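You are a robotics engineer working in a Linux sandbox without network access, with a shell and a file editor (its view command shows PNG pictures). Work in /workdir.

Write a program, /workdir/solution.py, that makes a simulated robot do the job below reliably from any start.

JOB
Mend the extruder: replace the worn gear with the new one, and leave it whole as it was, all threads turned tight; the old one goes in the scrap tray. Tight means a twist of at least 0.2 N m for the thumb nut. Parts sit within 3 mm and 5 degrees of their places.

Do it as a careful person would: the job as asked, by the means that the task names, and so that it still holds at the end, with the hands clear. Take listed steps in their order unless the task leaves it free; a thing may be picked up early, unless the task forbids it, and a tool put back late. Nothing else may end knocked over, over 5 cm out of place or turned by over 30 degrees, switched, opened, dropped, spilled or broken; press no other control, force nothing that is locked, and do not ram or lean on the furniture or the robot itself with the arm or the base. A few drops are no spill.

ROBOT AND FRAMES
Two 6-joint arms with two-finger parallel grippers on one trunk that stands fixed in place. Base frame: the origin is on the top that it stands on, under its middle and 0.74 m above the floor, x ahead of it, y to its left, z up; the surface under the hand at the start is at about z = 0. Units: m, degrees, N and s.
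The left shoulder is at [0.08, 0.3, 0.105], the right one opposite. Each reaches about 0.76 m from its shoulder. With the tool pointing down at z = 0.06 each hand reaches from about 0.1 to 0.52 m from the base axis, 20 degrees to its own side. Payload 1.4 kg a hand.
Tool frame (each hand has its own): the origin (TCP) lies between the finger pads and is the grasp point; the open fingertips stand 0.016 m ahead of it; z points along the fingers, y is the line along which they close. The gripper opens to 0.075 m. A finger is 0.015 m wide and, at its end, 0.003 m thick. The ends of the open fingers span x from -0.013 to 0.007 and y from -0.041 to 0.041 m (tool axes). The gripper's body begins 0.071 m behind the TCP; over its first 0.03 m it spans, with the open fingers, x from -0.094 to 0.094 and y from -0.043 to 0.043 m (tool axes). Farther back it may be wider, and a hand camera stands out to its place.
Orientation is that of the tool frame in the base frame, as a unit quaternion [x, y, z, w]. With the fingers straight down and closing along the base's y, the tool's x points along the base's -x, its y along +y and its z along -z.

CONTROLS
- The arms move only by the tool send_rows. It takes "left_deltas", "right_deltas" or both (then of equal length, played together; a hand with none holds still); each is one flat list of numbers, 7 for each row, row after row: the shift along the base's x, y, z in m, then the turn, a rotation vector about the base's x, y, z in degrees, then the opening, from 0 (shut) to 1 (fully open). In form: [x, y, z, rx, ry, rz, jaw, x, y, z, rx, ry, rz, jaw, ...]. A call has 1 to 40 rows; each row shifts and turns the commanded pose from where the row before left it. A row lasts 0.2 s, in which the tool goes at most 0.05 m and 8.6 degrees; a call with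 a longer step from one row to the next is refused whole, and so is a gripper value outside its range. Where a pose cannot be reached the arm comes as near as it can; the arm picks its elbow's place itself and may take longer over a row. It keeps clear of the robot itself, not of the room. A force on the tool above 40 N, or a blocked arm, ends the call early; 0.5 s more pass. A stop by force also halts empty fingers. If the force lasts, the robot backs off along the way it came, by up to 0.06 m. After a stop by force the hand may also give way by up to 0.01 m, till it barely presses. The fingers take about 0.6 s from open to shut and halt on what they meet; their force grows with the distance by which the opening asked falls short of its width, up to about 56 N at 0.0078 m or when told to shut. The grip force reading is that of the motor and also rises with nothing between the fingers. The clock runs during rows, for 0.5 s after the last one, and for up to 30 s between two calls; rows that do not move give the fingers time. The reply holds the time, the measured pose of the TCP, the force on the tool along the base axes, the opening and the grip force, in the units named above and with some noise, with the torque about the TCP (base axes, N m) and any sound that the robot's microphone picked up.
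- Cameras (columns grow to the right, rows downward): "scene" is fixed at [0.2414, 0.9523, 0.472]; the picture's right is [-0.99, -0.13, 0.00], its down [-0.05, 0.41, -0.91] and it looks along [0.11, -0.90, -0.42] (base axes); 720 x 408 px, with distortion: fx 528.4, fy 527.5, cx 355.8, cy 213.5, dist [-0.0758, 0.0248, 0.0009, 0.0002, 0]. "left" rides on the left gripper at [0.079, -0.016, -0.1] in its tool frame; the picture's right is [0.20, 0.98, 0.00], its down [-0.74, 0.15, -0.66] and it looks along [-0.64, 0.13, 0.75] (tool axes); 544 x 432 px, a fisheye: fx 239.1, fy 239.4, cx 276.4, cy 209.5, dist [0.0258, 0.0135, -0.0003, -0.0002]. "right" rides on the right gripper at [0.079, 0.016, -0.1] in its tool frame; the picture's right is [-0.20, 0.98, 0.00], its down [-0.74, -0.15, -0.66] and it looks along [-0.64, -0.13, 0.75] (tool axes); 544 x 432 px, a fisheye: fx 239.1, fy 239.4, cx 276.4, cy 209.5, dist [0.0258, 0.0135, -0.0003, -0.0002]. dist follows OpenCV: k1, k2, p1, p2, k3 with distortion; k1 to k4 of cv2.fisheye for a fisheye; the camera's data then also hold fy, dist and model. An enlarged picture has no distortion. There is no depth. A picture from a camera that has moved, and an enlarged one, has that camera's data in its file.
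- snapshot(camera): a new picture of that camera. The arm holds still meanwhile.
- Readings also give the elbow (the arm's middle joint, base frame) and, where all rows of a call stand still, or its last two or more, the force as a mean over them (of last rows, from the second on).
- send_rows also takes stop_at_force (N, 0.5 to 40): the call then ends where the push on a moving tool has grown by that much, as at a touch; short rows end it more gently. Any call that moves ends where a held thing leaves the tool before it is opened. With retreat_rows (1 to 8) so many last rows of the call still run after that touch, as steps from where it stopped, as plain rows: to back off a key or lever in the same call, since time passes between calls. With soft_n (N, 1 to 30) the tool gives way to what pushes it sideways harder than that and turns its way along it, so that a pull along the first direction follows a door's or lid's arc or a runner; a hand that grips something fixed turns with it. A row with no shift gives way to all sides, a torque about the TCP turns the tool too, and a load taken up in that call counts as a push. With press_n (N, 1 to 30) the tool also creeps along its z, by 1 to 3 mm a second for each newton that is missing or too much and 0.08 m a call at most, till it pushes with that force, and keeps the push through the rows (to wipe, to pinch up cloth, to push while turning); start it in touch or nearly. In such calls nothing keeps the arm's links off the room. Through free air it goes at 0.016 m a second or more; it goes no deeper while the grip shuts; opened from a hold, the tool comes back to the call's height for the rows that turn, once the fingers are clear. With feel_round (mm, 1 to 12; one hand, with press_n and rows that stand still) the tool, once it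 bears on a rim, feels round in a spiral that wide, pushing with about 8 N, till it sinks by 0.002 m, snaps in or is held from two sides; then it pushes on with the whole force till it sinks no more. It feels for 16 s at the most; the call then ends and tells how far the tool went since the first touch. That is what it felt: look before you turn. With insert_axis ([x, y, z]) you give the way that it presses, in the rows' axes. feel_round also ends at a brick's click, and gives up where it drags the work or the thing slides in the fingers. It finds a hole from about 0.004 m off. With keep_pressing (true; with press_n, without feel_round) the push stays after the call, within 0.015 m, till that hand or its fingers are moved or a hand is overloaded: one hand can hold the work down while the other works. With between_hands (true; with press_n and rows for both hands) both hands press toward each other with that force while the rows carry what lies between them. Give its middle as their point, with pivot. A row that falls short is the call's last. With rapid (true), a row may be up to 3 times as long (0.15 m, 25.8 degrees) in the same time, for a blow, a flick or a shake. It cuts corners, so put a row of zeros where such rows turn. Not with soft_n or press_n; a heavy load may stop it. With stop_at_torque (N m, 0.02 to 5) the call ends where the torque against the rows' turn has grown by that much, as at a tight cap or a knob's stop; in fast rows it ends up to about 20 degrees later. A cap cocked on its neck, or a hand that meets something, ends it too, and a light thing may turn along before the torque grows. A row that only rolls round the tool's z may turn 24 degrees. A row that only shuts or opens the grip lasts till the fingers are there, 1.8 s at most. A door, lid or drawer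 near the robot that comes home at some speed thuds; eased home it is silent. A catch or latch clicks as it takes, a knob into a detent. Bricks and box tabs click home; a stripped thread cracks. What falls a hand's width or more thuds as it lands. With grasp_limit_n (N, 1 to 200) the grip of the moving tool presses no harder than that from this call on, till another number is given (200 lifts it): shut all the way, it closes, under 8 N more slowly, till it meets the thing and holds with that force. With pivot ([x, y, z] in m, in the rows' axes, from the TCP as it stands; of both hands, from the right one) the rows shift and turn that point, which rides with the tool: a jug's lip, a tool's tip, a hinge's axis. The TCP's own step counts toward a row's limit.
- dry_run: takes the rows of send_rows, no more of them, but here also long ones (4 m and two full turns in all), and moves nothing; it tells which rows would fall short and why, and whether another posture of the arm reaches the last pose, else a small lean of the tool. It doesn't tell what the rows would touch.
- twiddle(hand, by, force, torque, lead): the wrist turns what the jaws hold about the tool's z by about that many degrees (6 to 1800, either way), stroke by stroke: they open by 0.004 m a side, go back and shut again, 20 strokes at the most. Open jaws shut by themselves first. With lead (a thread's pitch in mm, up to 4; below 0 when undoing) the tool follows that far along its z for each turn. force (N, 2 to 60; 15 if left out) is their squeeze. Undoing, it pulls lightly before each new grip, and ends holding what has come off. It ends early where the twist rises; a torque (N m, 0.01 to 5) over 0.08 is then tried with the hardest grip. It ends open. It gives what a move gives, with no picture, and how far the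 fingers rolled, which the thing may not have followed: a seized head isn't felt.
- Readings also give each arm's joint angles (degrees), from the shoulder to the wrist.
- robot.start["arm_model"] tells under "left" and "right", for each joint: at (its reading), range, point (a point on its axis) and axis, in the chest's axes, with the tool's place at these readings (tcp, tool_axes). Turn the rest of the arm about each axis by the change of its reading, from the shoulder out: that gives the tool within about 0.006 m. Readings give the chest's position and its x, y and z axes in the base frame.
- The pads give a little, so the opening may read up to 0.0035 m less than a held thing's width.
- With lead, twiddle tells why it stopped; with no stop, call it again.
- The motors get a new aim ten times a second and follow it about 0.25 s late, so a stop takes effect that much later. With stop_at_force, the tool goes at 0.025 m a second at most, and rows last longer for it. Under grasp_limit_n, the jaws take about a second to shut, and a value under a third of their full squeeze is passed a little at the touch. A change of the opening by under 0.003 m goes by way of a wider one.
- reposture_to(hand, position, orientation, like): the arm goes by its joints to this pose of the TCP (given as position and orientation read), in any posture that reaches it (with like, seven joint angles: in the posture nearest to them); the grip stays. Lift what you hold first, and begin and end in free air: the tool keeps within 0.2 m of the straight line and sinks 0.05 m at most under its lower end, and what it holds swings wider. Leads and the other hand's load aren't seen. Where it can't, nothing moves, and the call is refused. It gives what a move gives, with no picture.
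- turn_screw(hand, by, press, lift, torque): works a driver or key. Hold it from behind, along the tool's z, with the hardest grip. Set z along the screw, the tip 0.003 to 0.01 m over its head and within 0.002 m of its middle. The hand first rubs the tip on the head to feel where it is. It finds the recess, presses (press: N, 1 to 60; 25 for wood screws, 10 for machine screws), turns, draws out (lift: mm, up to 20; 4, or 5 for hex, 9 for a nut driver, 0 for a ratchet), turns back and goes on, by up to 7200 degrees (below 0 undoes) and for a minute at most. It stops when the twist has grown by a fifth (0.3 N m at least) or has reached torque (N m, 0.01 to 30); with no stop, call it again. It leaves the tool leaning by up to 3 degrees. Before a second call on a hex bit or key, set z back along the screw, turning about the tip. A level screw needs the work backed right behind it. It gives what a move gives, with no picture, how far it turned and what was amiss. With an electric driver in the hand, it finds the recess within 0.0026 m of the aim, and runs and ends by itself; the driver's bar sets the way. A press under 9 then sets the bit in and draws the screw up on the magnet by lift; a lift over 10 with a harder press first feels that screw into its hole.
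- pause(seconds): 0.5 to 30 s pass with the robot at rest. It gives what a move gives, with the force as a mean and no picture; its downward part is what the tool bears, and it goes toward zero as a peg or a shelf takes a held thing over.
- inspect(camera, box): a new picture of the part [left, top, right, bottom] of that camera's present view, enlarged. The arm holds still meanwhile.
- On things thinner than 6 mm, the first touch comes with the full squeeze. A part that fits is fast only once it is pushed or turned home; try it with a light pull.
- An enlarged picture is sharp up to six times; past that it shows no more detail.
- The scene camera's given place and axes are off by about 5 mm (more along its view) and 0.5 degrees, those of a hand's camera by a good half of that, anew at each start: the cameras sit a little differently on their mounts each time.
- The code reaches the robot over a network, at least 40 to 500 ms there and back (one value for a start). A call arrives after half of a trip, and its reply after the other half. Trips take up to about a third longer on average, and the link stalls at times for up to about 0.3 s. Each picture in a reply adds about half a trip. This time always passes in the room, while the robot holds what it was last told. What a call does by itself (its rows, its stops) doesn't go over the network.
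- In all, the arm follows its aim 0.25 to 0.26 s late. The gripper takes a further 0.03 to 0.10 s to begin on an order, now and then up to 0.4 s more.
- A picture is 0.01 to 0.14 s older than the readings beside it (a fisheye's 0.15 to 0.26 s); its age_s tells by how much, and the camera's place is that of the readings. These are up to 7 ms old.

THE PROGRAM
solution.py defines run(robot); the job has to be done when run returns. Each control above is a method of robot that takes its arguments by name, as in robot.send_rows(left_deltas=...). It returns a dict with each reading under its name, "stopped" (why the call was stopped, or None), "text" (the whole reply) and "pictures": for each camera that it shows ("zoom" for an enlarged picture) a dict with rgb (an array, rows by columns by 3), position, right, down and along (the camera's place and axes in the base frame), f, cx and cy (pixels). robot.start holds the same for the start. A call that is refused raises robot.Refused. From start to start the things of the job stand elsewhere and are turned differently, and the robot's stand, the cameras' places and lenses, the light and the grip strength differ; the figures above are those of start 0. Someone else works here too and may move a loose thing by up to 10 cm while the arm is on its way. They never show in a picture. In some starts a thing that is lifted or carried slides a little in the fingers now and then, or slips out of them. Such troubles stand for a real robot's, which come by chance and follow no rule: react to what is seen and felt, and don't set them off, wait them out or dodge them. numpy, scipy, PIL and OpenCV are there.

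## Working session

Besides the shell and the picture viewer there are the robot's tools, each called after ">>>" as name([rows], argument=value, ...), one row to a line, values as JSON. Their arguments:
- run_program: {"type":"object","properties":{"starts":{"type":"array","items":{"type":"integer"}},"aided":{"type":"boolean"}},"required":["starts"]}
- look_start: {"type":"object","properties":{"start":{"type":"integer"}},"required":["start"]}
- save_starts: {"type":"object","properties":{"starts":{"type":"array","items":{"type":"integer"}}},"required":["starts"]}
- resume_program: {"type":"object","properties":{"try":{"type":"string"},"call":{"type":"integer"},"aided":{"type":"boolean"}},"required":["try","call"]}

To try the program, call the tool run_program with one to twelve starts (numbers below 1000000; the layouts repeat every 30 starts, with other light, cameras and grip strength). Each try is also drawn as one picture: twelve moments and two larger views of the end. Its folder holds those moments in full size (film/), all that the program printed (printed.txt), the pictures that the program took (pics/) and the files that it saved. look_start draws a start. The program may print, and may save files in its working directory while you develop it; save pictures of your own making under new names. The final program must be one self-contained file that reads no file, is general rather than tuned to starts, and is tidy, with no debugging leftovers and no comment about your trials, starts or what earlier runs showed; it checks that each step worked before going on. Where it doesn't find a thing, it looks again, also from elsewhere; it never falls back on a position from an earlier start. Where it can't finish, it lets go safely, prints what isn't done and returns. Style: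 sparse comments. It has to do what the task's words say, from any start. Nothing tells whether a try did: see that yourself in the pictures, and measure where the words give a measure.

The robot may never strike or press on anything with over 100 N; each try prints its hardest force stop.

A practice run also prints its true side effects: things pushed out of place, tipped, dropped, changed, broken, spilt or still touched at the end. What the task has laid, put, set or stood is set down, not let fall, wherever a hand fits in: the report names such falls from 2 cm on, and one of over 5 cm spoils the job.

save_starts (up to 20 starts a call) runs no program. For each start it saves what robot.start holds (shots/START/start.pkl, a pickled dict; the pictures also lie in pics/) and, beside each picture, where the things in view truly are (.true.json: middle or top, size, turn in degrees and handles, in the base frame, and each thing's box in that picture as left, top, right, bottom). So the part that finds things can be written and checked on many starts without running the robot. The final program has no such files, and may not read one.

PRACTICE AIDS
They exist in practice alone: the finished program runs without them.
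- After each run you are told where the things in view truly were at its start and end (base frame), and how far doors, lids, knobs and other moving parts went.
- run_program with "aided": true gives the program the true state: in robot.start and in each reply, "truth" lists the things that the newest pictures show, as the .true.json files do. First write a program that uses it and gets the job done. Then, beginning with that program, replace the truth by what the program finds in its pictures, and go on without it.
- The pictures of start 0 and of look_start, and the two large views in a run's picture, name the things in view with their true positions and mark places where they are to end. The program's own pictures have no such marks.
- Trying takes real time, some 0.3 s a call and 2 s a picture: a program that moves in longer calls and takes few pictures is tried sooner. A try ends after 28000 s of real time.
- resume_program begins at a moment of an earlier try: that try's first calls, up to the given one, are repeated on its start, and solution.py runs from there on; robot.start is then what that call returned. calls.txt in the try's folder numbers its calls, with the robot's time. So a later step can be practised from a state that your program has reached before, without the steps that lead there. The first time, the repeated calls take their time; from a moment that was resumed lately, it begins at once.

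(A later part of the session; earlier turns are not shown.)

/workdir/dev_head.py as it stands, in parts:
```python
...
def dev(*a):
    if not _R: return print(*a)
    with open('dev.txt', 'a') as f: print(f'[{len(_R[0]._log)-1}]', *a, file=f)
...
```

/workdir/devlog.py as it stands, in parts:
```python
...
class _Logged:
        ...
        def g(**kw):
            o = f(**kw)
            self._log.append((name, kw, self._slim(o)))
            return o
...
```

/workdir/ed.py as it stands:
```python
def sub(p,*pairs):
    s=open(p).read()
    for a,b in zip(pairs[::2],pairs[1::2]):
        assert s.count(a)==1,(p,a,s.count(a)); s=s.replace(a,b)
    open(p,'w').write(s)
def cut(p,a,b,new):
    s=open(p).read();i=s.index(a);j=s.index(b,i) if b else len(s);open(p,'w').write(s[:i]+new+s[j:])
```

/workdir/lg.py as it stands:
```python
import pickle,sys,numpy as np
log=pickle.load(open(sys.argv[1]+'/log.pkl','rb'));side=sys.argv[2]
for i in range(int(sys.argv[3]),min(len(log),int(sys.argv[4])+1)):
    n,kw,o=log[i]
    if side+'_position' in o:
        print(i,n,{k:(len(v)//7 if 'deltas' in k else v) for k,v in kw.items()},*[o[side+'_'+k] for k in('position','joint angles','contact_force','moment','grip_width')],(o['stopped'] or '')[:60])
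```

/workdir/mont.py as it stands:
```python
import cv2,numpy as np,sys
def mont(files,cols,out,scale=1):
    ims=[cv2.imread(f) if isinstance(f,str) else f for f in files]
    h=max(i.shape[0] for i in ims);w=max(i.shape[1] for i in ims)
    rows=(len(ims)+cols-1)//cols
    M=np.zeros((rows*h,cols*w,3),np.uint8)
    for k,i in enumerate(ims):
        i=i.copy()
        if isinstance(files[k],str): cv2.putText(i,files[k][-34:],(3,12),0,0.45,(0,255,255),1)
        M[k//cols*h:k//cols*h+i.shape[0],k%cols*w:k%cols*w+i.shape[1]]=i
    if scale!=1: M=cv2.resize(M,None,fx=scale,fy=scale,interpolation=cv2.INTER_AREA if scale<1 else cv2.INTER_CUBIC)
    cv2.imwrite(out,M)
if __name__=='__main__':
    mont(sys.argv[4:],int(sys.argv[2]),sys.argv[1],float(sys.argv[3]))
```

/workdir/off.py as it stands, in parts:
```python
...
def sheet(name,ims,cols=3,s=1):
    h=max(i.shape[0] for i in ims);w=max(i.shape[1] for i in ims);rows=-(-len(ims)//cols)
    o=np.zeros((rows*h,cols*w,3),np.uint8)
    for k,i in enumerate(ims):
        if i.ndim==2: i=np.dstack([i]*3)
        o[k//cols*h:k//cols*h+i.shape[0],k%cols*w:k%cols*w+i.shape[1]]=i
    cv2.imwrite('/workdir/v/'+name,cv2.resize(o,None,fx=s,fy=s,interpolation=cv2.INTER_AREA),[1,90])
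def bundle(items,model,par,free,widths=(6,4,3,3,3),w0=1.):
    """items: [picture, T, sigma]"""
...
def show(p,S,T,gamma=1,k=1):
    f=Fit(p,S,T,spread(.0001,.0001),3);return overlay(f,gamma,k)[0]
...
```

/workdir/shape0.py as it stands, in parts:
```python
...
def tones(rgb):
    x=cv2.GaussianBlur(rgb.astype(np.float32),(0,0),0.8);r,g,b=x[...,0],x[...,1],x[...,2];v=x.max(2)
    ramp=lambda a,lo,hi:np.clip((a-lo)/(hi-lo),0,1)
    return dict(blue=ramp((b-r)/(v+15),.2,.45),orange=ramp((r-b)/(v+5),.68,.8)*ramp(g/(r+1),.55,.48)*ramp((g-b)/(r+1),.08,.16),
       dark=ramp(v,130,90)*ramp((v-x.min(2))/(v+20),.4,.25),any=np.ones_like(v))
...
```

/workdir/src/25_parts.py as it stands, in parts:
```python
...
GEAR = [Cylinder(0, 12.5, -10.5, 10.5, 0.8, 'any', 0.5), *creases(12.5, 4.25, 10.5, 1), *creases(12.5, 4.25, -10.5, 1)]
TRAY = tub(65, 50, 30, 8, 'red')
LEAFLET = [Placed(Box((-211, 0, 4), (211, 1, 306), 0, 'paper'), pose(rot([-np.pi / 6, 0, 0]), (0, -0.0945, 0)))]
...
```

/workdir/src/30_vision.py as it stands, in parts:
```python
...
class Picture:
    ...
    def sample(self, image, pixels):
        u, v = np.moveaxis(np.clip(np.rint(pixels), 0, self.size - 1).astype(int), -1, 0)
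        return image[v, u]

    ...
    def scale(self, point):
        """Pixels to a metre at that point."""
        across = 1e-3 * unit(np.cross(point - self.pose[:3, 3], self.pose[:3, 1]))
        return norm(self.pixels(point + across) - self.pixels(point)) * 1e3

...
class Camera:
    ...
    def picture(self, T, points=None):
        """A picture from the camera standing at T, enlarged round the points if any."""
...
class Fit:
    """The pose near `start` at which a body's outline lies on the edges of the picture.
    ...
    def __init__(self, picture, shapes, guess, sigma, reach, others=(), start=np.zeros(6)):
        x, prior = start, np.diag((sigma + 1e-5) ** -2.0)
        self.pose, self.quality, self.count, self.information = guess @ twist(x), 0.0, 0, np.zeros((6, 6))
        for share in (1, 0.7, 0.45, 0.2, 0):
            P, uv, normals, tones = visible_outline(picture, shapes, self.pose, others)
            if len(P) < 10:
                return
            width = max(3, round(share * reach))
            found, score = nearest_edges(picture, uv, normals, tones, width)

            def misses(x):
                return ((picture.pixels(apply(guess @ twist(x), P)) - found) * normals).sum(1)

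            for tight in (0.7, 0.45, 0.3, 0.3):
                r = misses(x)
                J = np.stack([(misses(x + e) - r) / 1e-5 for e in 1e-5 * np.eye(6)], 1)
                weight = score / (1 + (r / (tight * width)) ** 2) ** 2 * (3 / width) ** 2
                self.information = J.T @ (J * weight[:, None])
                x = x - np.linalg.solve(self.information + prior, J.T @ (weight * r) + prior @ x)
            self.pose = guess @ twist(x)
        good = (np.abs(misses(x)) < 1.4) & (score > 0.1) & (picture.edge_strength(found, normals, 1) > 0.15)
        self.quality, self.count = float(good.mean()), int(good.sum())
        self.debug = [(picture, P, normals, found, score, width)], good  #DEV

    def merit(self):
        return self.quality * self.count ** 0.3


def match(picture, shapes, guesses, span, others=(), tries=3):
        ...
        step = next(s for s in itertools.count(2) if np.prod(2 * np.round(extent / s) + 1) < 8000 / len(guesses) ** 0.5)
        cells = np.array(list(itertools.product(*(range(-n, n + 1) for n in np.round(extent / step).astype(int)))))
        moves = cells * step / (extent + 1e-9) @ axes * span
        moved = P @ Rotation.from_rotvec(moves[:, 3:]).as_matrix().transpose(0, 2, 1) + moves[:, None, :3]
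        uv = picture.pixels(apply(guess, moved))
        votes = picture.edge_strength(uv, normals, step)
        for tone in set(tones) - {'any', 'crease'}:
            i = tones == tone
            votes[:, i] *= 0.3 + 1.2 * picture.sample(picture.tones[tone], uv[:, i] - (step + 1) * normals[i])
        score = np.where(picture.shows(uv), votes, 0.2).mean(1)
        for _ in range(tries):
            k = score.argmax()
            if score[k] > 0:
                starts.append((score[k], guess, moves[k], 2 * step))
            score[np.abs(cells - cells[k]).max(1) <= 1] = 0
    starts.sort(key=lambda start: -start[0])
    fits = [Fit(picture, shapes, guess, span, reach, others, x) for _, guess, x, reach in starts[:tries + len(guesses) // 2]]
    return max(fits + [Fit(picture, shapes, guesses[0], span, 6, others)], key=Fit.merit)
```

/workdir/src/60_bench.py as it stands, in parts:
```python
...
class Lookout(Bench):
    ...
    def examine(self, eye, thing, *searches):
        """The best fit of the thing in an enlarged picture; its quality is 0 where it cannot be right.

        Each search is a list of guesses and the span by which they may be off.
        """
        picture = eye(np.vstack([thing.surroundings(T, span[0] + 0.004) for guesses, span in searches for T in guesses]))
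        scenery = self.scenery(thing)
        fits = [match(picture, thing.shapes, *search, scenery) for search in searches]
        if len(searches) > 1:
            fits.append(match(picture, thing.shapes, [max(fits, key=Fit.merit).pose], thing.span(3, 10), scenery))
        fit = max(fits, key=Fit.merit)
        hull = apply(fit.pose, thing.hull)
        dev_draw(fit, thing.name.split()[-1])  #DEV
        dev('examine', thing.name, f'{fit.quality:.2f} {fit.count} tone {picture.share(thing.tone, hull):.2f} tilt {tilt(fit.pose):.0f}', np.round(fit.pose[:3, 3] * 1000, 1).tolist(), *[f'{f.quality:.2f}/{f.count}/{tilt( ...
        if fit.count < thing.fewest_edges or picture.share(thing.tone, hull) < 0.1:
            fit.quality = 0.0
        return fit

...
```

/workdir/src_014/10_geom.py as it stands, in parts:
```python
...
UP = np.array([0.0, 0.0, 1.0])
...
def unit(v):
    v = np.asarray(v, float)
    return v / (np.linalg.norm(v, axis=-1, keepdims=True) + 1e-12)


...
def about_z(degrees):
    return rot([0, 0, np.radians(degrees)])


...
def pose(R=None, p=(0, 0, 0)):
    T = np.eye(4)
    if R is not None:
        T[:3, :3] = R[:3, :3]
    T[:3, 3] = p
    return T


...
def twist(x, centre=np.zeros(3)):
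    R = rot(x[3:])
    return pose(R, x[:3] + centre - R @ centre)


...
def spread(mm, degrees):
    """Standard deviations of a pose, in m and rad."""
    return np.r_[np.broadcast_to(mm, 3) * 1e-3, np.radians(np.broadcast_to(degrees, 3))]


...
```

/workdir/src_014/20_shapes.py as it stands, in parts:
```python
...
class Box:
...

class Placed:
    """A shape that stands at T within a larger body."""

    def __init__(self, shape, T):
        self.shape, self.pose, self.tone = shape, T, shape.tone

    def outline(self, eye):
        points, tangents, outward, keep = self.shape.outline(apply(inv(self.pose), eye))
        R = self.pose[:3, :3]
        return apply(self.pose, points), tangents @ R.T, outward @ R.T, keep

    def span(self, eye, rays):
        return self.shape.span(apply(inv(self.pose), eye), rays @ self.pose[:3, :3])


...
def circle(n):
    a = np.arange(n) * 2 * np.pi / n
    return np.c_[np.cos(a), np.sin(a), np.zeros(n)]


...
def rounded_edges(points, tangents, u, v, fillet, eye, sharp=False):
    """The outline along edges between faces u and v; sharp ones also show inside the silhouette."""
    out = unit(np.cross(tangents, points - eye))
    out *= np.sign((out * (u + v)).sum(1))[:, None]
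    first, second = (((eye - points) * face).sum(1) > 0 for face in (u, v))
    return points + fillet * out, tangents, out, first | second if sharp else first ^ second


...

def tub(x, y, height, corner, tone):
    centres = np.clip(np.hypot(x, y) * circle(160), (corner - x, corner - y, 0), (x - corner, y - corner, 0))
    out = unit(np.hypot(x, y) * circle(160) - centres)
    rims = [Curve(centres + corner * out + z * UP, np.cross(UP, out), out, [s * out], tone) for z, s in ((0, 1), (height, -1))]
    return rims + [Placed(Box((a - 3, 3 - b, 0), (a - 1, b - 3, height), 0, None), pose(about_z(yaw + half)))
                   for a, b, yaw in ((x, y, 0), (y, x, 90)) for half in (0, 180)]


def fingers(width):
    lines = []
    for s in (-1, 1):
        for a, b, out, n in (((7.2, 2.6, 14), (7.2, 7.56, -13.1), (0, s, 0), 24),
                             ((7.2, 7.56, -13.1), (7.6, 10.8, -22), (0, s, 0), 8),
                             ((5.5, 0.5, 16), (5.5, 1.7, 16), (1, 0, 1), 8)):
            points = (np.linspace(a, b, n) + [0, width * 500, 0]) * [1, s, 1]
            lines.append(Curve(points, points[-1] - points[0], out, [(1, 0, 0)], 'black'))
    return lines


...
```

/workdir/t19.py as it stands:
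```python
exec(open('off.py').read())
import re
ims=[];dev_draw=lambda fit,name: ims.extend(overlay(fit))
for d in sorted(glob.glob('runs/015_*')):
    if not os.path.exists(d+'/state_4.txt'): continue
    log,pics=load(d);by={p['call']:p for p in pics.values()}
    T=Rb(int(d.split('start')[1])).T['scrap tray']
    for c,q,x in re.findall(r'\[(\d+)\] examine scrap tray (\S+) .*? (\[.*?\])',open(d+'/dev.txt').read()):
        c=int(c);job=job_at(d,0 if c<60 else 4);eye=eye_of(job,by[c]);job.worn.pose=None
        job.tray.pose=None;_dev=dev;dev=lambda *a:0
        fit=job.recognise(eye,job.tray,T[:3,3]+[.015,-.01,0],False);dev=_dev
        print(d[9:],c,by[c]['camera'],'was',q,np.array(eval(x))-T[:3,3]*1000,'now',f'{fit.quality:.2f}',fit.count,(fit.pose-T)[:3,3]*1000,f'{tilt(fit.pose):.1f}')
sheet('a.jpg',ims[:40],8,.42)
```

View /workdir/v/a.jpg

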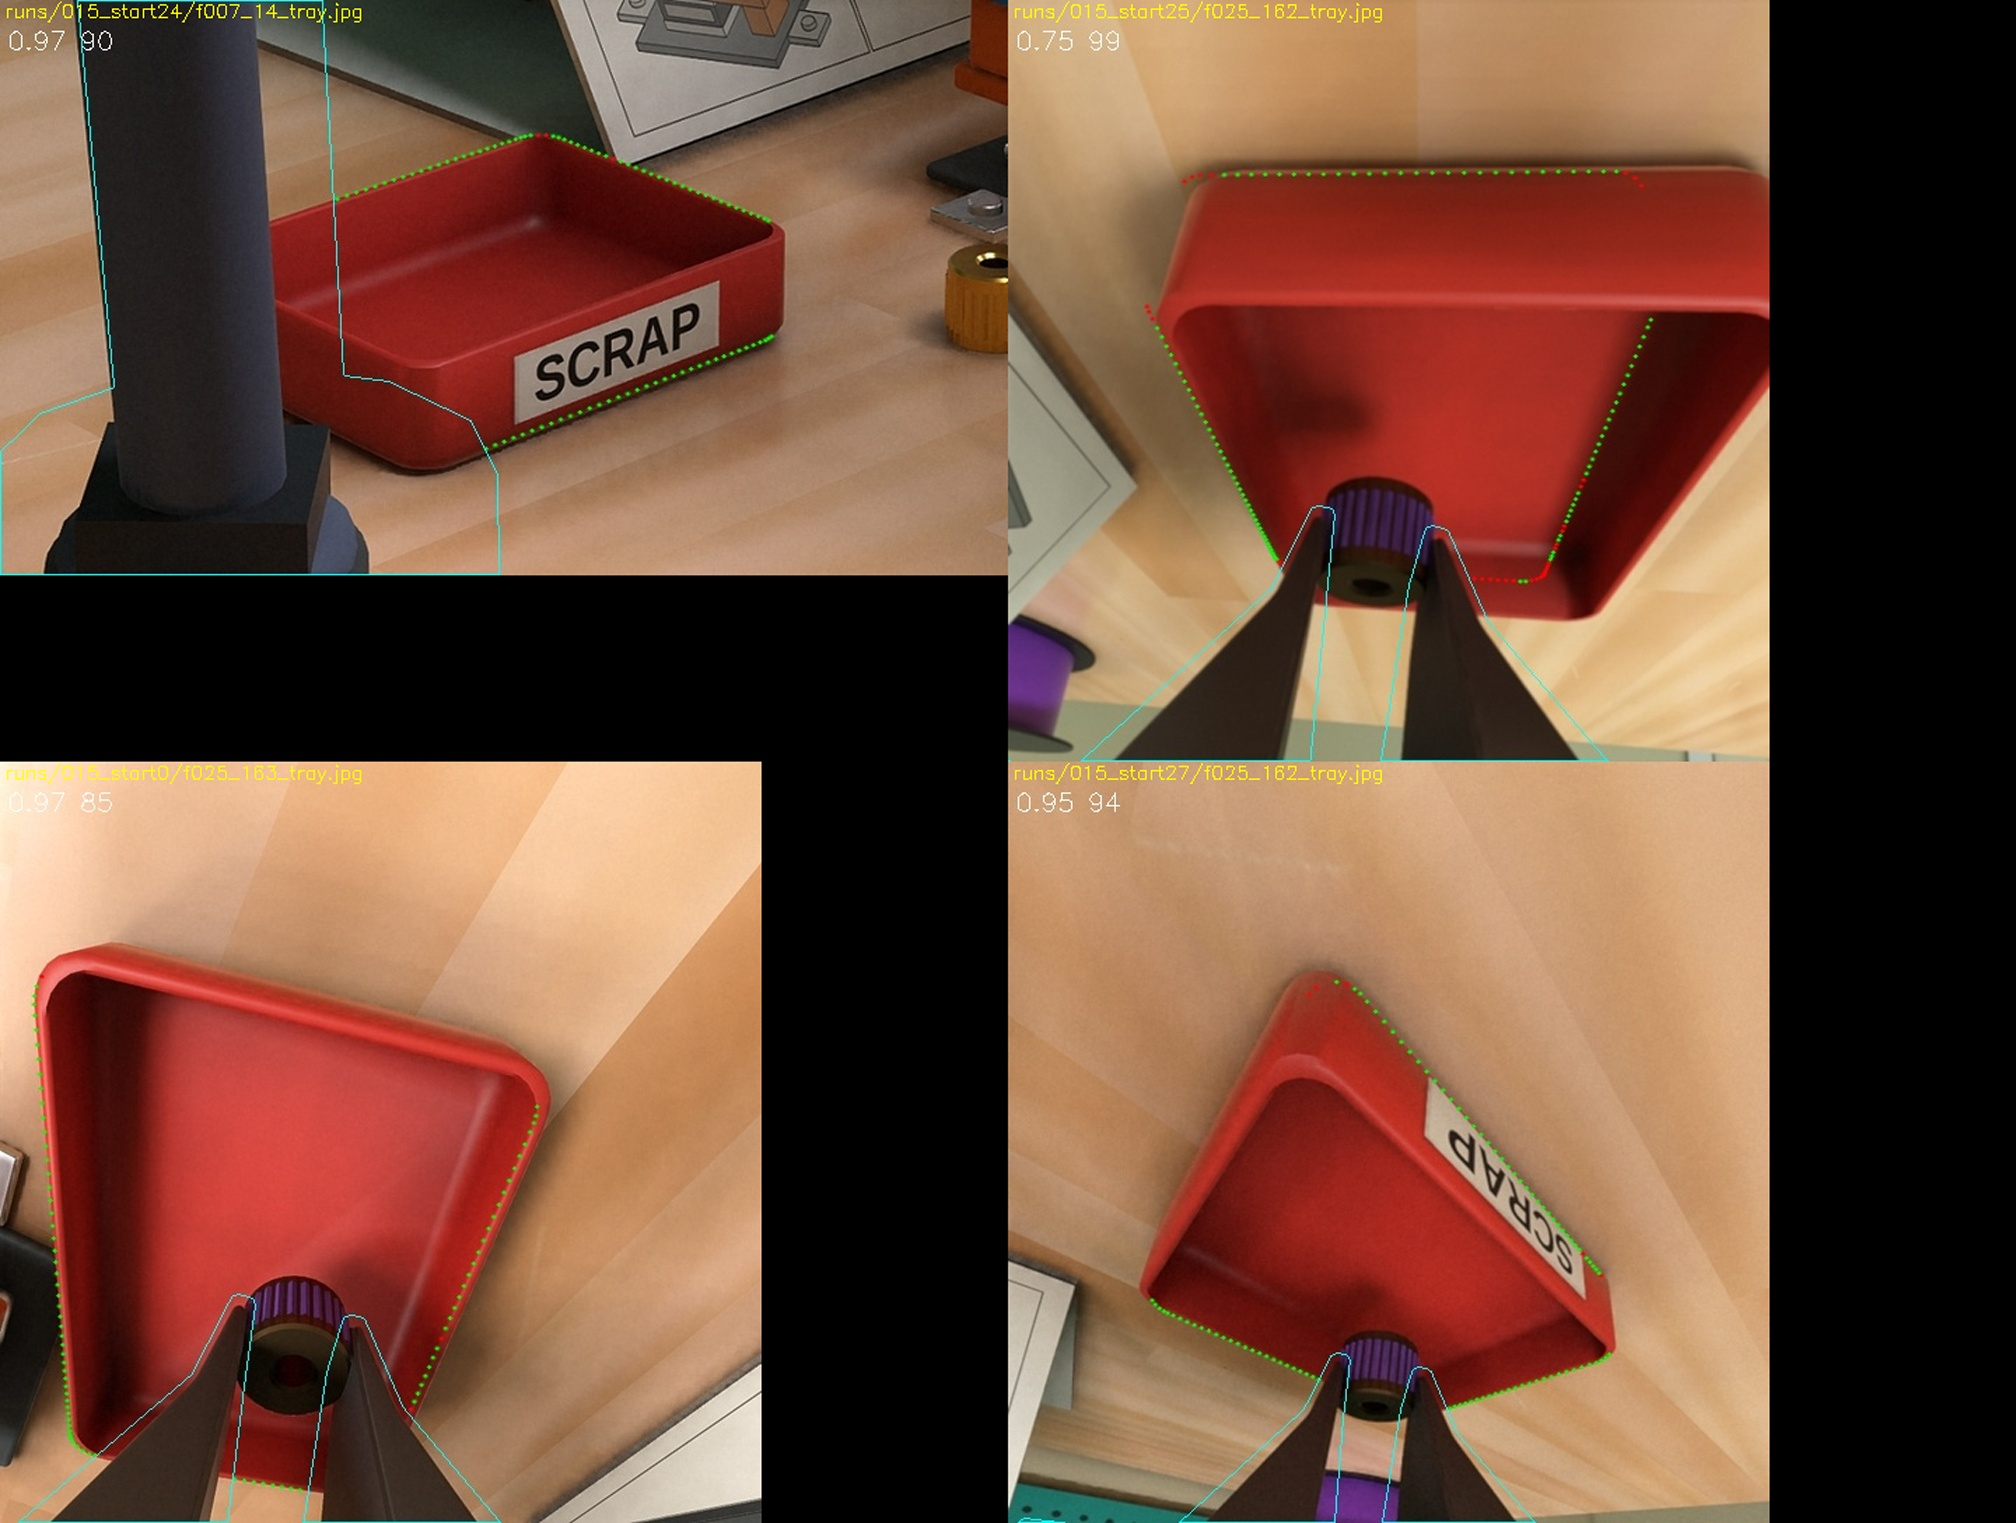

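```bash
cd /workdir && cat > e.py <<'E'
exec(open('ed.py').read())
cut('src/20_shapes.py','def tub(','def fingers','''def tub(x, y, height, corner, wall, foot, tone):
    ring = np.hypot(x, y) * circle(160)
    centres = np.clip(ring, (corner - x, corner - y, 0), (x - corner, y - corner, 0))
    out = unit(ring - centres)
    top = centres + (corner - wall / 2) * out + (height - wall / 2) * UP
    rims = [Rim(centres + (corner - foot) * out + foot * UP, out, -UP, foot, tone),
            Rim(top, out, UP, wall / 2, tone), Rim(top, -out, UP, wall / 2, 'crease')]
    return rims + [Placed(Box((a - 2, 4 - b, 2), (a - 1, b - 4, height - 1), 0, None), pose(about_z(yaw + half)))
                   for a, b, yaw in ((x, y, 0), (y, x, 90)) for half in (0, 180)]


''')
sub('src/20_shapes.py','class Placed:','''class Rim(Curve):
    """A rounded edge between a wall and an end face."""

    def __init__(self, points, wall, end, fillet, tone):
        super().__init__(points, np.cross(UP, wall), wall, [end], tone)
        self.fillet = fillet * 1e-3

    def outline(self, eye):
        return rounded_edges(self.points, self.tangents, self.outward, *self.faces, self.fillet, eye)


class Placed:''')
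sub('src/25_parts.py',"tub(65, 50, 30, 8, 'red')","tub(65, 50, 30, 8, 3, 2, 'red')")
sub('src/30_vision.py',"key=Fit.merit)","key=lambda fit: fit.merit)",
"""
    def merit(self):
        return self.quality * self.count ** 0.3
""","",
"        self.quality, self.count = float(good.mean()), int(good.sum())\n","""        self.quality, self.count = float(good.mean()), int(good.sum())
        self.merit = (good * np.sqrt(score)).mean() * self.count ** 0.3
""",
"        self.pose, self.quality, self.count, self.information = guess @ twist(x), 0.0, 0, np.zeros((6, 6))\n",
"""        self.pose, self.information = guess @ twist(x), np.zeros((6, 6))
        self.quality = self.count = self.merit = 0
""",
"""            votes[:, i] *= 0.3 + 1.2 * picture.sample(picture.tones[tone], uv[:, i] - (step + 1) * normals[i])
""","""            inner, outer = (picture.sample(picture.tones[tone], uv[:, i] + s * (step + 1) * normals[i]) for s in (-1, 1))
            votes[:, i] *= (0.3 + 1.2 * inner) * (1 - 0.4 * outer)
""")
s=open('src/60_bench.py').read().replace('key=Fit.merit','key=lambda fit: fit.merit');open('src/60_bench.py','w').write(s)
sub('t19.py',"        print(d[9:]","        if fit.quality>.8: items.append([fit.debug[0][0][0],fit.pose,spread(10,3)])\n        print(d[9:]","ims=[];","items=[];ims=[];")
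open('t19.py','a').write("bundle(items,lambda p:tub(**p,tone='red'),dict(x=65,y=50,height=30,corner=8,wall=3,foot=2),['y','height','corner','wall','foot'])\n")
E
python3 e.py; python3 t19.py
```

```text
start0 13 left was 0.97 [-3.1 -3.3 -2.6] now 0.88 157 [-3.88 -2.89 -0.97] 1.7
start0 15 left was 0.89 [ 5.2 -1.8 -6.7] now 0.80 145 [-3.42 -2.42  2.14] 0.6
start0 163 left was 0.97 [-6.2 -4.3 -2. ] now 0.80 123 [-4.07 -2.2   1.77] 1.0
start1 13 left was 0.93 [20.1  4.6 -5. ] now 0.81 149 [17.65  4.31 -2.03] 1.2
start1 15 left was 1.00 [21.7  4.  -5. ] now 0.97 226 [16.44  2.89 -0.59] 1.8
start1 170 left was 0.75 [21.9 -3.4 -3.9] now 0.75 137 [15.82  4.41  1.24] 0.7
start1 201 left was 1.00 [16.4  4.8 -0.2] now 0.81 124 [15.77  3.65  1.27] 0.2
start12 13 left was 0.85 [-0.3  4.3 -0.9] now 0.70 92 [-1.57  0.72 -2.41] 2.0
start12 15 left was 1.00 [-2.3  1.2 -1.4] now 0.93 181 [-2.81  0.56 -0.58] 2.1
start12 163 left was 1.00 [-3.3  4.3  0.1] now 0.79 124 [-3.97  3.41  1.5 ] 1.0
start17 13 left was 0.97 [ 6.3  7.7 -2.7] now 0.90 119 [-2.39 -1.82 -2.71] 2.0
start17 15 left was 1.00 [-2.  -1.4 -1.2] now 0.95 187 [-1.95 -1.75 -0.6 ] 2.0
start17 166 left was 1.00 [-3.3  2.6 -1.3] now 0.78 120 [-3.49  2.45 -0.12] 2.7
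start19 13 right was 0.92 [10.6  2.8 -4.6] now 0.85 146 [ 8.84  2.43 -2.86] 0.7
start19 15 right was 0.86 [10.3  5.6 -2.3] now 0.83 157 [ 8.87  5.04 -1.91] 2.5
start19 167 right was 0.83 [ 8.5  4.6 -2.2] now 0.87 133 [8.02 3.48 0.92] 3.5
start21 14 right was 0.79 [ 8.   4.5 -7.9] now 0.73 135 [ 1.33  3.92 -1.98] 1.0
start21 16 right was 0.99 [ 2.5  4.5 -3.1] now 0.86 168 [ 1.68  2.73 -3.04] 2.7
start21 163 right was 0.83 [ 2.6  1.2 -3.1] now 0.73 126 [ 0.52  2.42 -0.8 ] 2.5
start24 14 scene was 0.97 [11.6 10.  -6.8] now 0.78 129 [ 56.54   6.99 -23.33] 2.4
start24 16 right was 1.00 [-8.3  6.1 -0.3] now 0.92 168 [-7.91  6.64 -0.06] 2.1
start24 165 right was 0.69 [ 2.2 10.  -1.4] now 0.72 133 [-3.95  3.94  1.28] 0.1
start25 13 left was 0.92 [ 8.6 -3.2 -5.7] now 0.91 216 [ 4.54 -1.14 -2.28] 0.5
start25 15 left was 0.95 [ 26.7 -13.4 -12.8] now 0.91 154 [ 2.66 -1.04  0.18] 0.1
start25 162 left was 0.75 [ 24.3 -11.9 -20.7] now 0.89 139 [5.08 2.31 2.07] 0.4
start25 186 left was 0.70 [ 29.9  -7.3 -11.8] now 0.84 145 [ 9.53 -3.56  2.25] 0.3
start27 13 left was 0.92 [ 7.1 -1.6 -5.2] now 0.76 180 [12.28 -2.47 -9.03] 3.0
start27 15 left was 1.00 [ 6.5 -1.2 -2.7] now 0.93 205 [ 4.29 -0.55 -0.44] 1.7
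start27 162 left was 0.95 [ 8.  -2.  -0.4] now 0.62 135 [ 3.44 -2.79  1.7 ] 1.8
start28 13 left was 0.81 [ 19.   10.3 -11.7] now 0.71 141 [ 16.14   6.53 -11.73] 8.3
start28 15 left was 1.00 [ 8.4  8.3 -3.9] now 0.96 203 [4.67 9.82 0.33] 1.0
start28 163 left was 0.72 [-0.8 14.  -8.9] now 0.89 148 [ 4.91 11.88 -0.07] 2.0
start9 14 scene was 0.97 [  6.7   6.  -12.1] now 0.79 190 [ 0.99  4.96 -4.13] 1.3
start9 16 right was 1.00 [-3.3  6.1 -0.1] now 0.82 140 [-3.08  6.24  0.51] 1.6
start9 185 right was 0.98 [-3.3  6.   1.7] now 0.93 142 [-2.83  5.63  2.97] 2.9
0.17348562180759014 {'y': 49.73, 'height': 32.94, 'corner': 9.53, 'wall': 2.37, 'foot': 8.03}
```

```bash
cd /workdir && cat > e.py <<'E'
exec(open('ed.py').read())
cut('t19.py','bundle(items',None,'''def tub2(x,y,height,corner,wall,foot,taper,top):
    S=tub(x,y,height,corner,wall,foot,'red');S[0].points=S[0].points-taper*1e-3*S[0].outward
    for s in S[1:3]: s.points=s.points+(wall/2-top)*1e-3*(s.outward+UP);s.fillet=top*1e-3
    return S
if len(sys.argv)>1:
  par=dict(x=65,y=50,height=30,corner=9,wall=3,foot=4,taper=0,top=1.2)
  for free in (['corner','wall','foot'],['y','corner','wall','foot','taper']):
    par=bundle(items,lambda p:tub2(**p),par,free)
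    print(np.mean([Fit(p,tub2(**par),T,spread(1,1),3).quality for p,T,_ in items]))
  sheet('a.jpg',[show(p,tub2(**par),T) for p,T,_ in items if p.scale(T[:3,3])>1800][:9],3,1.1)
''')
sub('src/25_parts.py',"30, 8, 3, 2,","30, 9, 2.5, 5,")
E
python3 e.py; python3 t19.py 1 | cut -d' ' -f1-3,5,10-
```

```text
start0 13 left 0.97 0.95 168 [-4.36 -2.74 -1.16] 0.3
start0 15 left 0.89 now 0.84 152 [-3.16 -2.5   1.89] 0.2
start0 163 left 0.97 now 0.73 112 [-4.39 -2.45  1.58] 0.4
start1 13 left 0.93 ] now 0.73 141 [21.26  1.74 -8.5 ] 3.9
start1 15 left 1.00 -5. ] now 0.98 226 [16.24  2.89 -0.34] 0.6
start1 170 left 0.75 0.94 172 [15.9   4.36  1.15] 0.5
start1 201 left 1.00 now 0.82 126 [16.03  3.97  1.01] 0.2
start12 13 left 0.85 now 0.84 109 [-1.92  1.55 -1.25] 0.6
start12 15 left 1.00 now 0.99 193 [-3.11  0.83  0.01] 1.0
start12 163 left 1.00 0.1] now 0.87 137 [-3.63  3.69  1.31] 0.6
start17 13 left 0.97 -2.7] now 0.91 118 [-2.44 -1.25 -2.21] 1.0
start17 15 left 1.00 now 0.99 196 [-2.14 -1.51 -0.22] 1.2
start17 166 left 1.00 now 0.99 153 [-3.42  2.06 -0.03] 1.2
start19 13 right 0.92 now 0.88 153 [ 9.04  2.27 -3.09] 2.3
start19 15 right 0.86 now 0.83 156 [6.89 5.17 0.83] 0.5
start19 167 right 0.83 -2.2] now 0.99 153 [7.63 3.14 1.06] 1.3
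start21 14 right 0.79 4.5 -7.9] now 0.84 157 [ 1.49  4.06 -2.18] 0.6
start21 16 right 0.99 -3.1] now 0.85 164 [ 3.61  6.31 -3.47] 2.1
start21 163 right 0.83 -3.1] now 0.83 143 [0.28 2.47 0.2 ] 0.3
start24 14 scene 0.97 now 0.86 132 [ 5.63  7.27 -4.34] 0.6
start24 16 right 1.00 now 0.99 183 [-8.24  6.21  0.67] 0.8
start24 165 right 0.69 -1.4] now 0.98 180 [-3.72  4.15  1.  ] 0.3
start25 13 left 0.92 now 0.92 216 [ 4.61 -1.2  -2.35] 0.4
start25 15 left 0.95 now 0.86 147 [ 3.08 -1.09 -0.03] 0.2
start25 162 left 0.75 now 0.89 139 [5.76 2.32 1.86] 0.4
start25 186 left 0.70 -11.8] now 0.86 146 [10.27 -3.54  2.11] 0.3
start27 13 left 0.92 now 0.97 221 [ 2.77 -2.96 -1.46] 0.3
start27 15 left 1.00 now 0.93 203 [ 3.13 -1.36  0.05] 0.7
start27 162 left 0.95  -0.4] now 0.82 178 [ 4.03 -2.85  1.5 ] 1.6
start28 13 left 0.81 10.3 -11.7] now 0.87 157 [ 7.52  8.19 -1.58] 0.2
start28 15 left 1.00 -3.9] now 1.00 213 [4.86 9.94 0.28] 0.2
start28 163 left 0.72 now 0.84 137 [ 5.37 11.17 -0.47] 1.6
start9 14 scene 0.97  6.  -12.1] now 0.98 233 [-0.9   4.71 -1.95] 0.3
start9 16 right 1.00 now 0.85 147 [-3.23  6.05  0.78] 0.9
start9 185 right 0.98  1.7] now 0.99 153 [-3.05  5.33  2.92] 1.1
0.1689277216776579 {'corner': 9.61, 2.37,
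0.91221595712685
0.1470046415901414 {'y': 49.89, 10.3, 'taper': 0.65}
0.9186910743776062
```

View /workdir/v/a.jpg

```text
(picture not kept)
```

```bash
cd /workdir && sed -i 's/30, 9, 2.5, 5,/30, 10, 2.4, 5,/' src/25_parts.py && grep -v 'steer\|learn' runs/015_start1/dev.txt | cut -c1-200 | sed -n '/STATE 3/,/STATE 4/p'; python3 lg.py runs/015_start1 left 164 176; echo; grep -B4 -A14 TROUBLE runs/015_start9/dev.txt runs/015_start21/dev.txt -h| grep -v 'steer\|learn\|lower' | cut -c1-170
```

```text
[158] STATE 3
[158] way 2 18 0.027 of 0.020
[160] side 0.9155963302752294 1.0863338060370376
[160] side 0.6856617647058824 0.7310959083684806
[160] plan worn gear 8 0 4.22 1.79
[161] way 2 20 0.019 of 0.018
[163] look 0.91 458
[166] gripped 0.0233 [-0.30 -0.12 -0.08 -0.07 0.22 0.00] [-1.4  1.2 -0.2]
[168] held worn gear 0.97 101 [-0.20 -0.09 0.17 0.03 -0.00 -0.00]
[168] way 2 24 0.011 of 0.008
[170] examine scrap tray 0.75 89 tone 0.94 tilt 8 [551.9, 272.6, -3.9]
[170] measure [0.26 -7.35 1.13 5.81 6.10 -0.84]
[170]   truth scrap tray est-true [ 21.9  -3.4 -18.9] tilt 8.1 0
[171] held worn gear 0.96 100 [-0.00 -0.02 0.01 -0.04 -0.05 0.00]
[171] TROUBLE a pose is out of reach
[173] held worn gear 0.95 99 [0.05 0.01 -0.06 0.00 0.03 0.00]
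[174] way 2 33 0.024 of 0.020
[176] held worn gear 0.97 101 [-0.02 -0.01 0.03 -0.04 -0.02 -0.00]
[178] lower 5.5 [-0.43 0.25 0.28 -0.47 0.06 0.16] [0.2 0.9 0.2]
[179] lower 3.0 [-0.74 0.80 0.17 -0.43 0.06 0.16] [-0.3  0.1  0.3]
[180] lower 0.5 [-0.02 0.03 0.35 -0.47 -0.00 0.16] [-0.4  0.7  0.8]
[181] lower -2.0 [-0.03 0.35 0.91 -0.47 0.06 0.19] [-1.3  0.2  3.7]
[182] lower -4.5 [-0.31 0.42 3.07 -0.45 0.04 0.19] [ 2.7 -2.6 11. ]
[186] examine worn gear 0.93 151 tone 0.17 tilt 0 [227.4, 126.1, 9.9]
[186] measure [-0.15 -0.29 0.79 0.30 0.24 -0.00]
[186]   truth worn gear est-true [14.4  4.1 -1.1] tilt 0.3 0
[188] sighting worn gear [0.224, 0.128, 0.0] 0.24
[189] examine worn gear 0.93 152 tone 0.17 tilt 0 [227.7, 126.2, 9.4] 0.93/152/0 0.93/152/180
[189] way 0 4 0.025 of 0.020
[191] examine worn gear 0.96 160 tone 0.13 tilt 0 [227.7, 127.3, 9.8] 0.96/159/0 0.96/159/0 0.96/160/0
[191]   truth worn gear est-true [14.7  5.3 -1.2] tilt 0.2 0
[191] plan worn gear 0 240 5.07 2.05
[192] way 0 10 0.026 of 0.020
[194] examine worn gear 0.93 153 tone 0.13 tilt 0 [227.2, 126.5, 9.4]
[194] measure [-0.55 -0.79 -0.34 -0.04 -0.35 0.00]
[194]   truth worn gear est-true [14.2  4.5 -1.6] tilt 0.1 0
[197] gripped 0.0239 [0.03 0.18 -0.46 -0.16 0.13 -0.31] [ 2.  -1.5  0.2]
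[199] held worn gear 0.92 94 [0.26 0.01 0.35 -0.12 -0.05 -0.00]
[199] way 2 33 0.009 of 0.008
[201] examine scrap tray 1.00 88 tone 0.93 tilt 2 [546.4, 280.8, -0.2]
[201] measure [-5.52 8.17 3.68 -3.85 -5.22 1.49]
[201]   truth scrap tray est-true [ 16.4   4.8 -15.2] tilt 1.7 0
[202] held worn gear 0.91 94 [0.10 -0.03 -0.20 -0.03 -0.01 -0.00]
[204] lower 5.5 [-0.64 0.01 -1.66 0.62 0.33 -0.07] [5.5 0.1 1.3]
[205] lower 3.0 [-0.70 -0.11 0.42 0.40 0.26 -0.03] [7.2 1.  2.8]
[209] sighting worn gear [0.544, 0.276, 0.0] 0.30
[210] examine worn gear 0.93 151 tone 0.17 tilt 0 [547.0, 279.5, 15.9] 0.92/150/0 0.51/85/173
[210] way 0 9 0.011 of 0.008
[212] examine worn gear 0.92 150 tone 0.19 tilt 0 [546.7, 278.1, 16.0] 0.92/150/0 0.64/106/176 0.92/150/0
[212]   truth worn gear est-true [14.7  4.1  1. ] tilt 0.2 0
[212] STATE 4
164 send_rows {'left_deltas': 3} [0.3645, 0.1499, 0.0834] [28.7, 15.3, 0.0, 95.6, 72.5, 80.7, -107.8] [0.4, -0.7, 1.8] [0.02, 0.0, -0.01] 0.039 
165 send_rows {'left_deltas': 4, 'stop_at_force': 20} [0.3638, 0.1502, 0.0637] [28.7, 15.8, 0.0, 99.4, 68.1, 80.7, -107.8] [-0.2, -0.2, 1.1] [0.04, 0.04, 0.01] 0.039 
166 send_rows {'left_deltas': 2, 'grasp_limit_n': 35} [0.364, 0.1498, 0.0623] [28.7, 15.9, 0.0, 99.5, 68.0, 80.6, -108.1] [-1.4, 1.2, -0.2] [-0.04, -0.03, 0.01] 0.0233 
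167 send_rows {'left_deltas': 9} [0.3648, 0.1498, 0.0987] [28.6, 15.1, 0.0, 92.2, 76.1, 80.6, -108.1] [-0.3, -0.2, -2.2] [-0.03, -0.04, -0.03] 0.0233 
169 send_rows {'left_deltas': 26} [0.536, 0.277, 0.0622] [3.5, 55.7, 0.0, 36.0, 81.1, 84.9, -28.7] [0.4, -1.2, 0.5] [0.03, -0.03, 0.03] 0.0233 
172 send_rows {'left_deltas': 8} [0.5363, 0.2767, 0.1019] [3.5, 49.2, 0.0, 38.8, 79.6, 84.8, -28.7] [-7.7, 0.1, -4.0] [0.01, -0.05, 0.02] 0.0233 
175 send_rows {'left_deltas': 35} [0.2126, 0.1244, 0.0665] [48.8, -4.8, 0.0, 121.7, 55.5, 86.5, -12.4] [-0.7, -1.2, 0.1] [0.04, 0.01, 0.0] 0.0233 

[139] gripped 0.0435 [-0.05 0.17 0.06 -0.04 0.11 0.17] [0.8 0.3 0.8]
[140] stopped: stopped in row 9 (right hand): the held thing left the tool; the commanded pose is now the measured one
[140] TROUBLE the arm was stopped (stopped in row 9 (right hand): the held thing left the tool; the commanded pose is now the measured one)
[144] sighting cover [0.48, -0.28, 0.0] 0.36
[145] examine cover 0.81 54 tone 0.97 tilt 43 [468.1, -290.2, -36.5] 0.35/40/1 0.78/51/43
[145] way 2 12 0.005 of 0.004
[147] examine cover 0.11 16 tone 0.57 tilt 7 [467.9, -246.2, 44.3] 0.08/12/0 0.11/16/7 0.05/10/45
[148] sighting cover [0.48, -0.2, 0.0] 0.53
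[149] examine cover 0.96 250 tone 0.93 tilt 0 [421.4, -207.5, 67.5] 0.68/54/1 0.96/250/0
[149] way 2 8 0.005 of 0.002
[151] examine cover 0.95 248 tone 0.93 tilt 1 [422.6, -209.0, 66.4] 0.95/248/1 0.71/185/14 0.95/248/1
[151]   truth cover est-true [-1.4  3.   0.4] tilt 0.7 0
[152] plan cover 8 0 4.98 2.1
[153] way 0 9 0.026 of 0.020
[155] poor look 0.7425 297
[155] look 0.74 295
--
[229]   truth cover est-true [ 0.4  3.2 -0.4] tilt 0.4 0
[232] gripped 0.0435 [0.56 -0.47 -1.10 0.13 -0.00 0.15] [-0.1 -0.9  0.3]
[233] stopped: stopped in row 10 (right hand): the held thing left the tool; the commanded pose is now the measured one
[233] TROUBLE the arm was stopped (stopped in row 10 (right hand): the held thing left the tool; the commanded pose is now the measured one)
[237] sighting cover [0.37, -0.41, 0.0] 0.64
[238] examine cover 0.98 222 tone 0.94 tilt 1 [384.3, -409.3, 5.2] 0.98/222/1 0.98/221/1
[238] way 0 3 0.043 of 0.020
[240] examine cover 0.98 221 tone 0.95 tilt 1 [383.6, -410.0, 4.9] 0.97/220/1 0.98/221/1 0.98/221/1
[240]   truth cover est-true [-1.4  3.  -0.1] tilt 0.7 0
[240] plan cover 8 0 5.01 2.05
[241] way 0 5 0.032 of 0.020
[243] examine cover 0.99 224 tone 0.94 tilt 0 [384.8, -408.9, 5.1]
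[243] measure [1.26 1.13 0.16 0.06 -0.29 0.18]
[243]   truth cover est-true [-0.2  4.1  0.1] tilt 0.4 0
[246] gripped 0.0432 [-0.32 -0.87 0.60 -0.24 -0.18 0.00] [ 1.4 -1.1  1.8]
[248] held cover 1.00 185 [0.47 -1.12 -0.56 -0.18 -0.14 0.05]
[248] way 2 16 0.012 of 0.011
--
[291] plan second thumb nut 0 0 4.31 1.25
[292] way 0 12 0.006 of 0.005
[294] examine second thumb nut 0.08 11 tone 0.00 tilt 1 [293.3, -100.2, 12.1]
[294] measure [2.14 16.60 3.35 0.36 -0.93 0.01]
[294] TROUBLE the second thumb nut is not where it was
[297] sighting second thumb nut [0.355, -0.118, 0.0] 0.48
[298] examine second thumb nut 0.86 134 tone 0.97 tilt 1 [361.5, -123.6, 8.5] 0.85/132/1 0.86/134/1
[298] way 0 5 0.042 of 0.020
[300] examine second thumb nut 0.88 139 tone 0.98 tilt 1 [361.4, -122.9, 8.7] 0.87/139/1 0.88/139/1 0.87/138/1
[300]   truth second thumb nut est-true [-0.6  2.1  0.7] tilt 0.7 0
[300] strokes 0 17
[300] plan second thumb nut 0 30 4.3 1.25
[301] way 0 1 0.026 of 0.020
[303] examine second thumb nut 0.85 133 tone 0.98 tilt 1 [360.9, -122.5, 8.6]
[303] measure [-0.52 0.43 -0.18 -0.12 0.06 -0.00]
[303]   truth second thumb nut est-true [-1.1  2.5  0.6] tilt 0.8 0
[306] gripped 0.0257 [0.22 -0.05 0.21 -0.01 -0.04 -0.04] [ 0.2 -0.6  0.9]
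[308] held second thumb nut 0.82 82 [-0.24 -0.07 0.02 0.26 0.14 0.00]
```

```bash
cd /workdir && cat > st.py <<'E'
import sys,re,glob,numpy as np,collections
E=collections.defaultdict(list)
for d in sorted(glob.glob(f'runs/{sys.argv[1]}_*'),key=lambda d:int(d.split('start')[1])):
    t=open(d+'/dev.txt').read()
    q=lambda p:np.array([float(x) for x in re.findall(p,t)] or [np.nan])
    lk,h,w=q(r'\] look (\S+)'),q(r'held \D+ (0\.\d+|1\.00) '),q(r'way \d+ \d+ (\S+)')
    print(d[5:],f'look {lk.min():.2f}/{np.median(lk):.2f} held {h.min():.2f}/{np.median(h):.2f} way {w.min():.3f}','poor',t.count('poor look'),'wig',t.count('wiggled'),'stops',t.count('stopped:'),'trouble',t.count('TROUBLE'),'thread',np.round(q(r'thread starts (\S+)')*1000,1),'side',np.round(q(r'side \S+ (\S+)'),2),'|',open(d+'/printed.txt').read().strip().split('\n')[-1][:30])
    for n,a,b,c in re.findall(r'examine (\D+) (\S+) (\d+) tone (\S+)',t): E[n.replace('first ','').replace('second ','')].append((float(a),int(b),float(c)))
for n,v in E.items():
    v=np.array(v);g=v[v[:,0]>.6];print(n,len(g),'q',np.sort(g[:,0])[:4],'n',np.sort(g[:,1])[:4],'tone',np.sort(g[:,2])[:4],'| rejected',np.sort(v[v[:,0]<=.6,0])[-4:])
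E
python3 st.py 015
```

```text
015_start0 look 0.82/0.91 held 0.80/0.91 way 0.007 poor 0 wig 0 stops 2 trouble 0 thread [6.1 5.8] side [1.05 0.7 ] | The extruder is mended.
015_start1 look 0.86/0.92 held 0.79/0.92 way 0.007 poor 0 wig 0 stops 2 trouble 1 thread [6.6 5.9] side [1.09 0.73] | The extruder is mended.
015_start4 look 0.84/0.85 held nan/nan way 0.027 poor 0 wig 0 stops 2 trouble 0 thread [nan] side [nan] | The hand stays where it is: th
015_start9 look 0.74/0.89 held 0.67/0.88 way 0.005 poor 1 wig 0 stops 4 trouble 2 thread [6.2 6. ] side [0.97 0.65] | The extruder is mended.
015_start12 look 0.70/0.86 held 0.75/0.88 way 0.001 poor 4 wig 0 stops 2 trouble 0 thread [6.6 6.2] side [1.03 0.67] | The extruder is mended.
015_start17 look 0.75/0.89 held 0.83/0.93 way 0.007 poor 0 wig 0 stops 2 trouble 0 thread [6.8 6.1] side [1.02 0.66] | The extruder is mended.
015_start19 look 0.84/0.90 held 0.81/0.92 way 0.006 poor 0 wig 0 stops 2 trouble 0 thread [5.7 5.5] side [1.02 0.66] | The extruder is mended.
015_start21 look 0.79/0.90 held 0.77/0.89 way 0.006 poor 0 wig 0 stops 2 trouble 1 thread [6.  5.6] side [1.06 0.65] | The extruder is mended.
015_start24 look 0.82/0.91 held 0.79/0.93 way 0.007 poor 0 wig 0 stops 2 trouble 0 thread [6.5 5.9] side [1.01 0.65] | The extruder is mended.
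015_start25 look 0.80/0.84 held 0.80/0.88 way 0.006 poor 0 wig 1 stops 4 trouble 8 thread [5.8 6.8] side [1.01 0.56] | The extruder is mended.
015_start27 look 0.77/0.89 held 0.73/0.91 way 0.006 poor 0 wig 0 stops 2 trouble 0 thread [6.4 5.8] side [1.06 0.7 ] | The extruder is mended.
015_start28 look 0.76/0.89 held 0.69/0.89 way 0.007 poor 0 wig 1 stops 2 trouble 0 thread [6.2 6.4] side [1.05 0.69] | The extruder is mended.
leaflet 12 q [0.88 0.95 0.97 0.98] n [483. 512. 548. 674.] tone [0.48 0.51 0.55 0.56] | rejected [0.51]
extruder 12 q [0.8  0.83 0.84 0.86] n [602. 603. 611. 614.] tone [0.21 0.21 0.23 0.23] | rejected []
scrap tray 37 q [0.69 0.7  0.72 0.75] n [55. 61. 64. 75.] tone [0.71 0.81 0.84 0.85] | rejected []
new gear 47 q [0.73 0.76 0.77 0.85] n [ 28.  79.  82. 104.] tone [0.42 0.45 0.46 0.47] | rejected [0.09 0.48]
thumb nut 68 q [0.76 0.78 0.78 0.79] n [118. 122. 123. 123.] tone [0.94 0.95 0.95 0.95] | rejected [0.08]
cover 45 q [0.81 0.92 0.93 0.93] n [ 54. 199. 199. 199.] tone [0.9  0.91 0.92 0.92] | rejected [0.11]
worn gear 35 q [0.64 0.67 0.78 0.81] n [ 80.  95.  99. 120.] tone [0.09 0.1  0.11 0.13] | rejected []
```

```bash
cd /workdir && grep -n -A1 -B2 'poor look\|way . [0-9]* 0.00[0-3]' runs/015_start12/dev.txt | cut -c1-150; grep 'examine worn' runs/015_*/dev.txt | grep 'tone 0.09\|tone 0.1[01]'; c=$(grep 'poor look' runs/015_start12/dev.txt | sed 's/\[\([0-9]*\)\].*/\1/'); python3 mont.py v/a.jpg 3 1.1 $(for k in $c; do ls runs/015_start12/f*_${k}_look.jpg | tail -1; done) $(ls runs/015_start9/f*_155_look.jpg | tail -1)
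```

```text
19-[17] sighting new gear [0.188, -0.192, 0.0] 0.48
20-[18] examine new gear 0.94 163 tone 0.82 tilt 0 [188.1, -190.9, 9.5]
21:[18] way 4 0 0.001 of 0.002
22-[18] way 0 20 0.008 of 0.008
--
200-[241] held first thumb nut 0.82 80 [-0.81 1.02 0.29 0.04 0.02 0.00]
201-[241] way 2 31 0.012 of 0.011
202:[243] poor look 0.75 243
203-[243] look 0.74 241
--
206-[245] steer [-0.68 -0.14 -0.02 -0.28 0.11 -0.19] [ 2.4 -1.6  0.3]
207-[246] steer [0.44 0.20 1.23 0.03 -0.12 -0.23] [-1.2  1.6  0. ]
208:[247] poor look 0.739938080495356 239
209-[247] look 0.74 239
--
244-[299] held second thumb nut 0.83 84 [0.49 0.23 0.38 -0.12 -0.12 -0.00]
245-[299] way 2 12 0.012 of 0.011
246:[301] poor look 0.6981519507186859 340
247-[301] look 0.70 341
--
250-[303] steer [0.66 0.11 -0.67 0.08 0.30 0.19] [-2.9  1.8 -1.7]
251-[304] steer [-0.16 1.01 -0.13 -0.17 0.09 0.33] [ 3.2 -0.9  0.7]
252:[305] poor look 0.7004310344827587 325
253-[305] look 0.70 324
runs/015_start21/dev.txt:[173] examine worn gear 0.90 147 tone 0.11 tilt 0 [288.0, 79.0, 15.4]
runs/015_start28/dev.txt:[170] examine worn gear 0.85 142 tone 0.10 tilt 1 [542.0, 275.4, 15.4]
runs/015_start28/dev.txt:[172] examine worn gear 0.90 151 tone 0.09 tilt 1 [541.9, 275.5, 15.3] 0.89/150/1 0.88/148/179
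```

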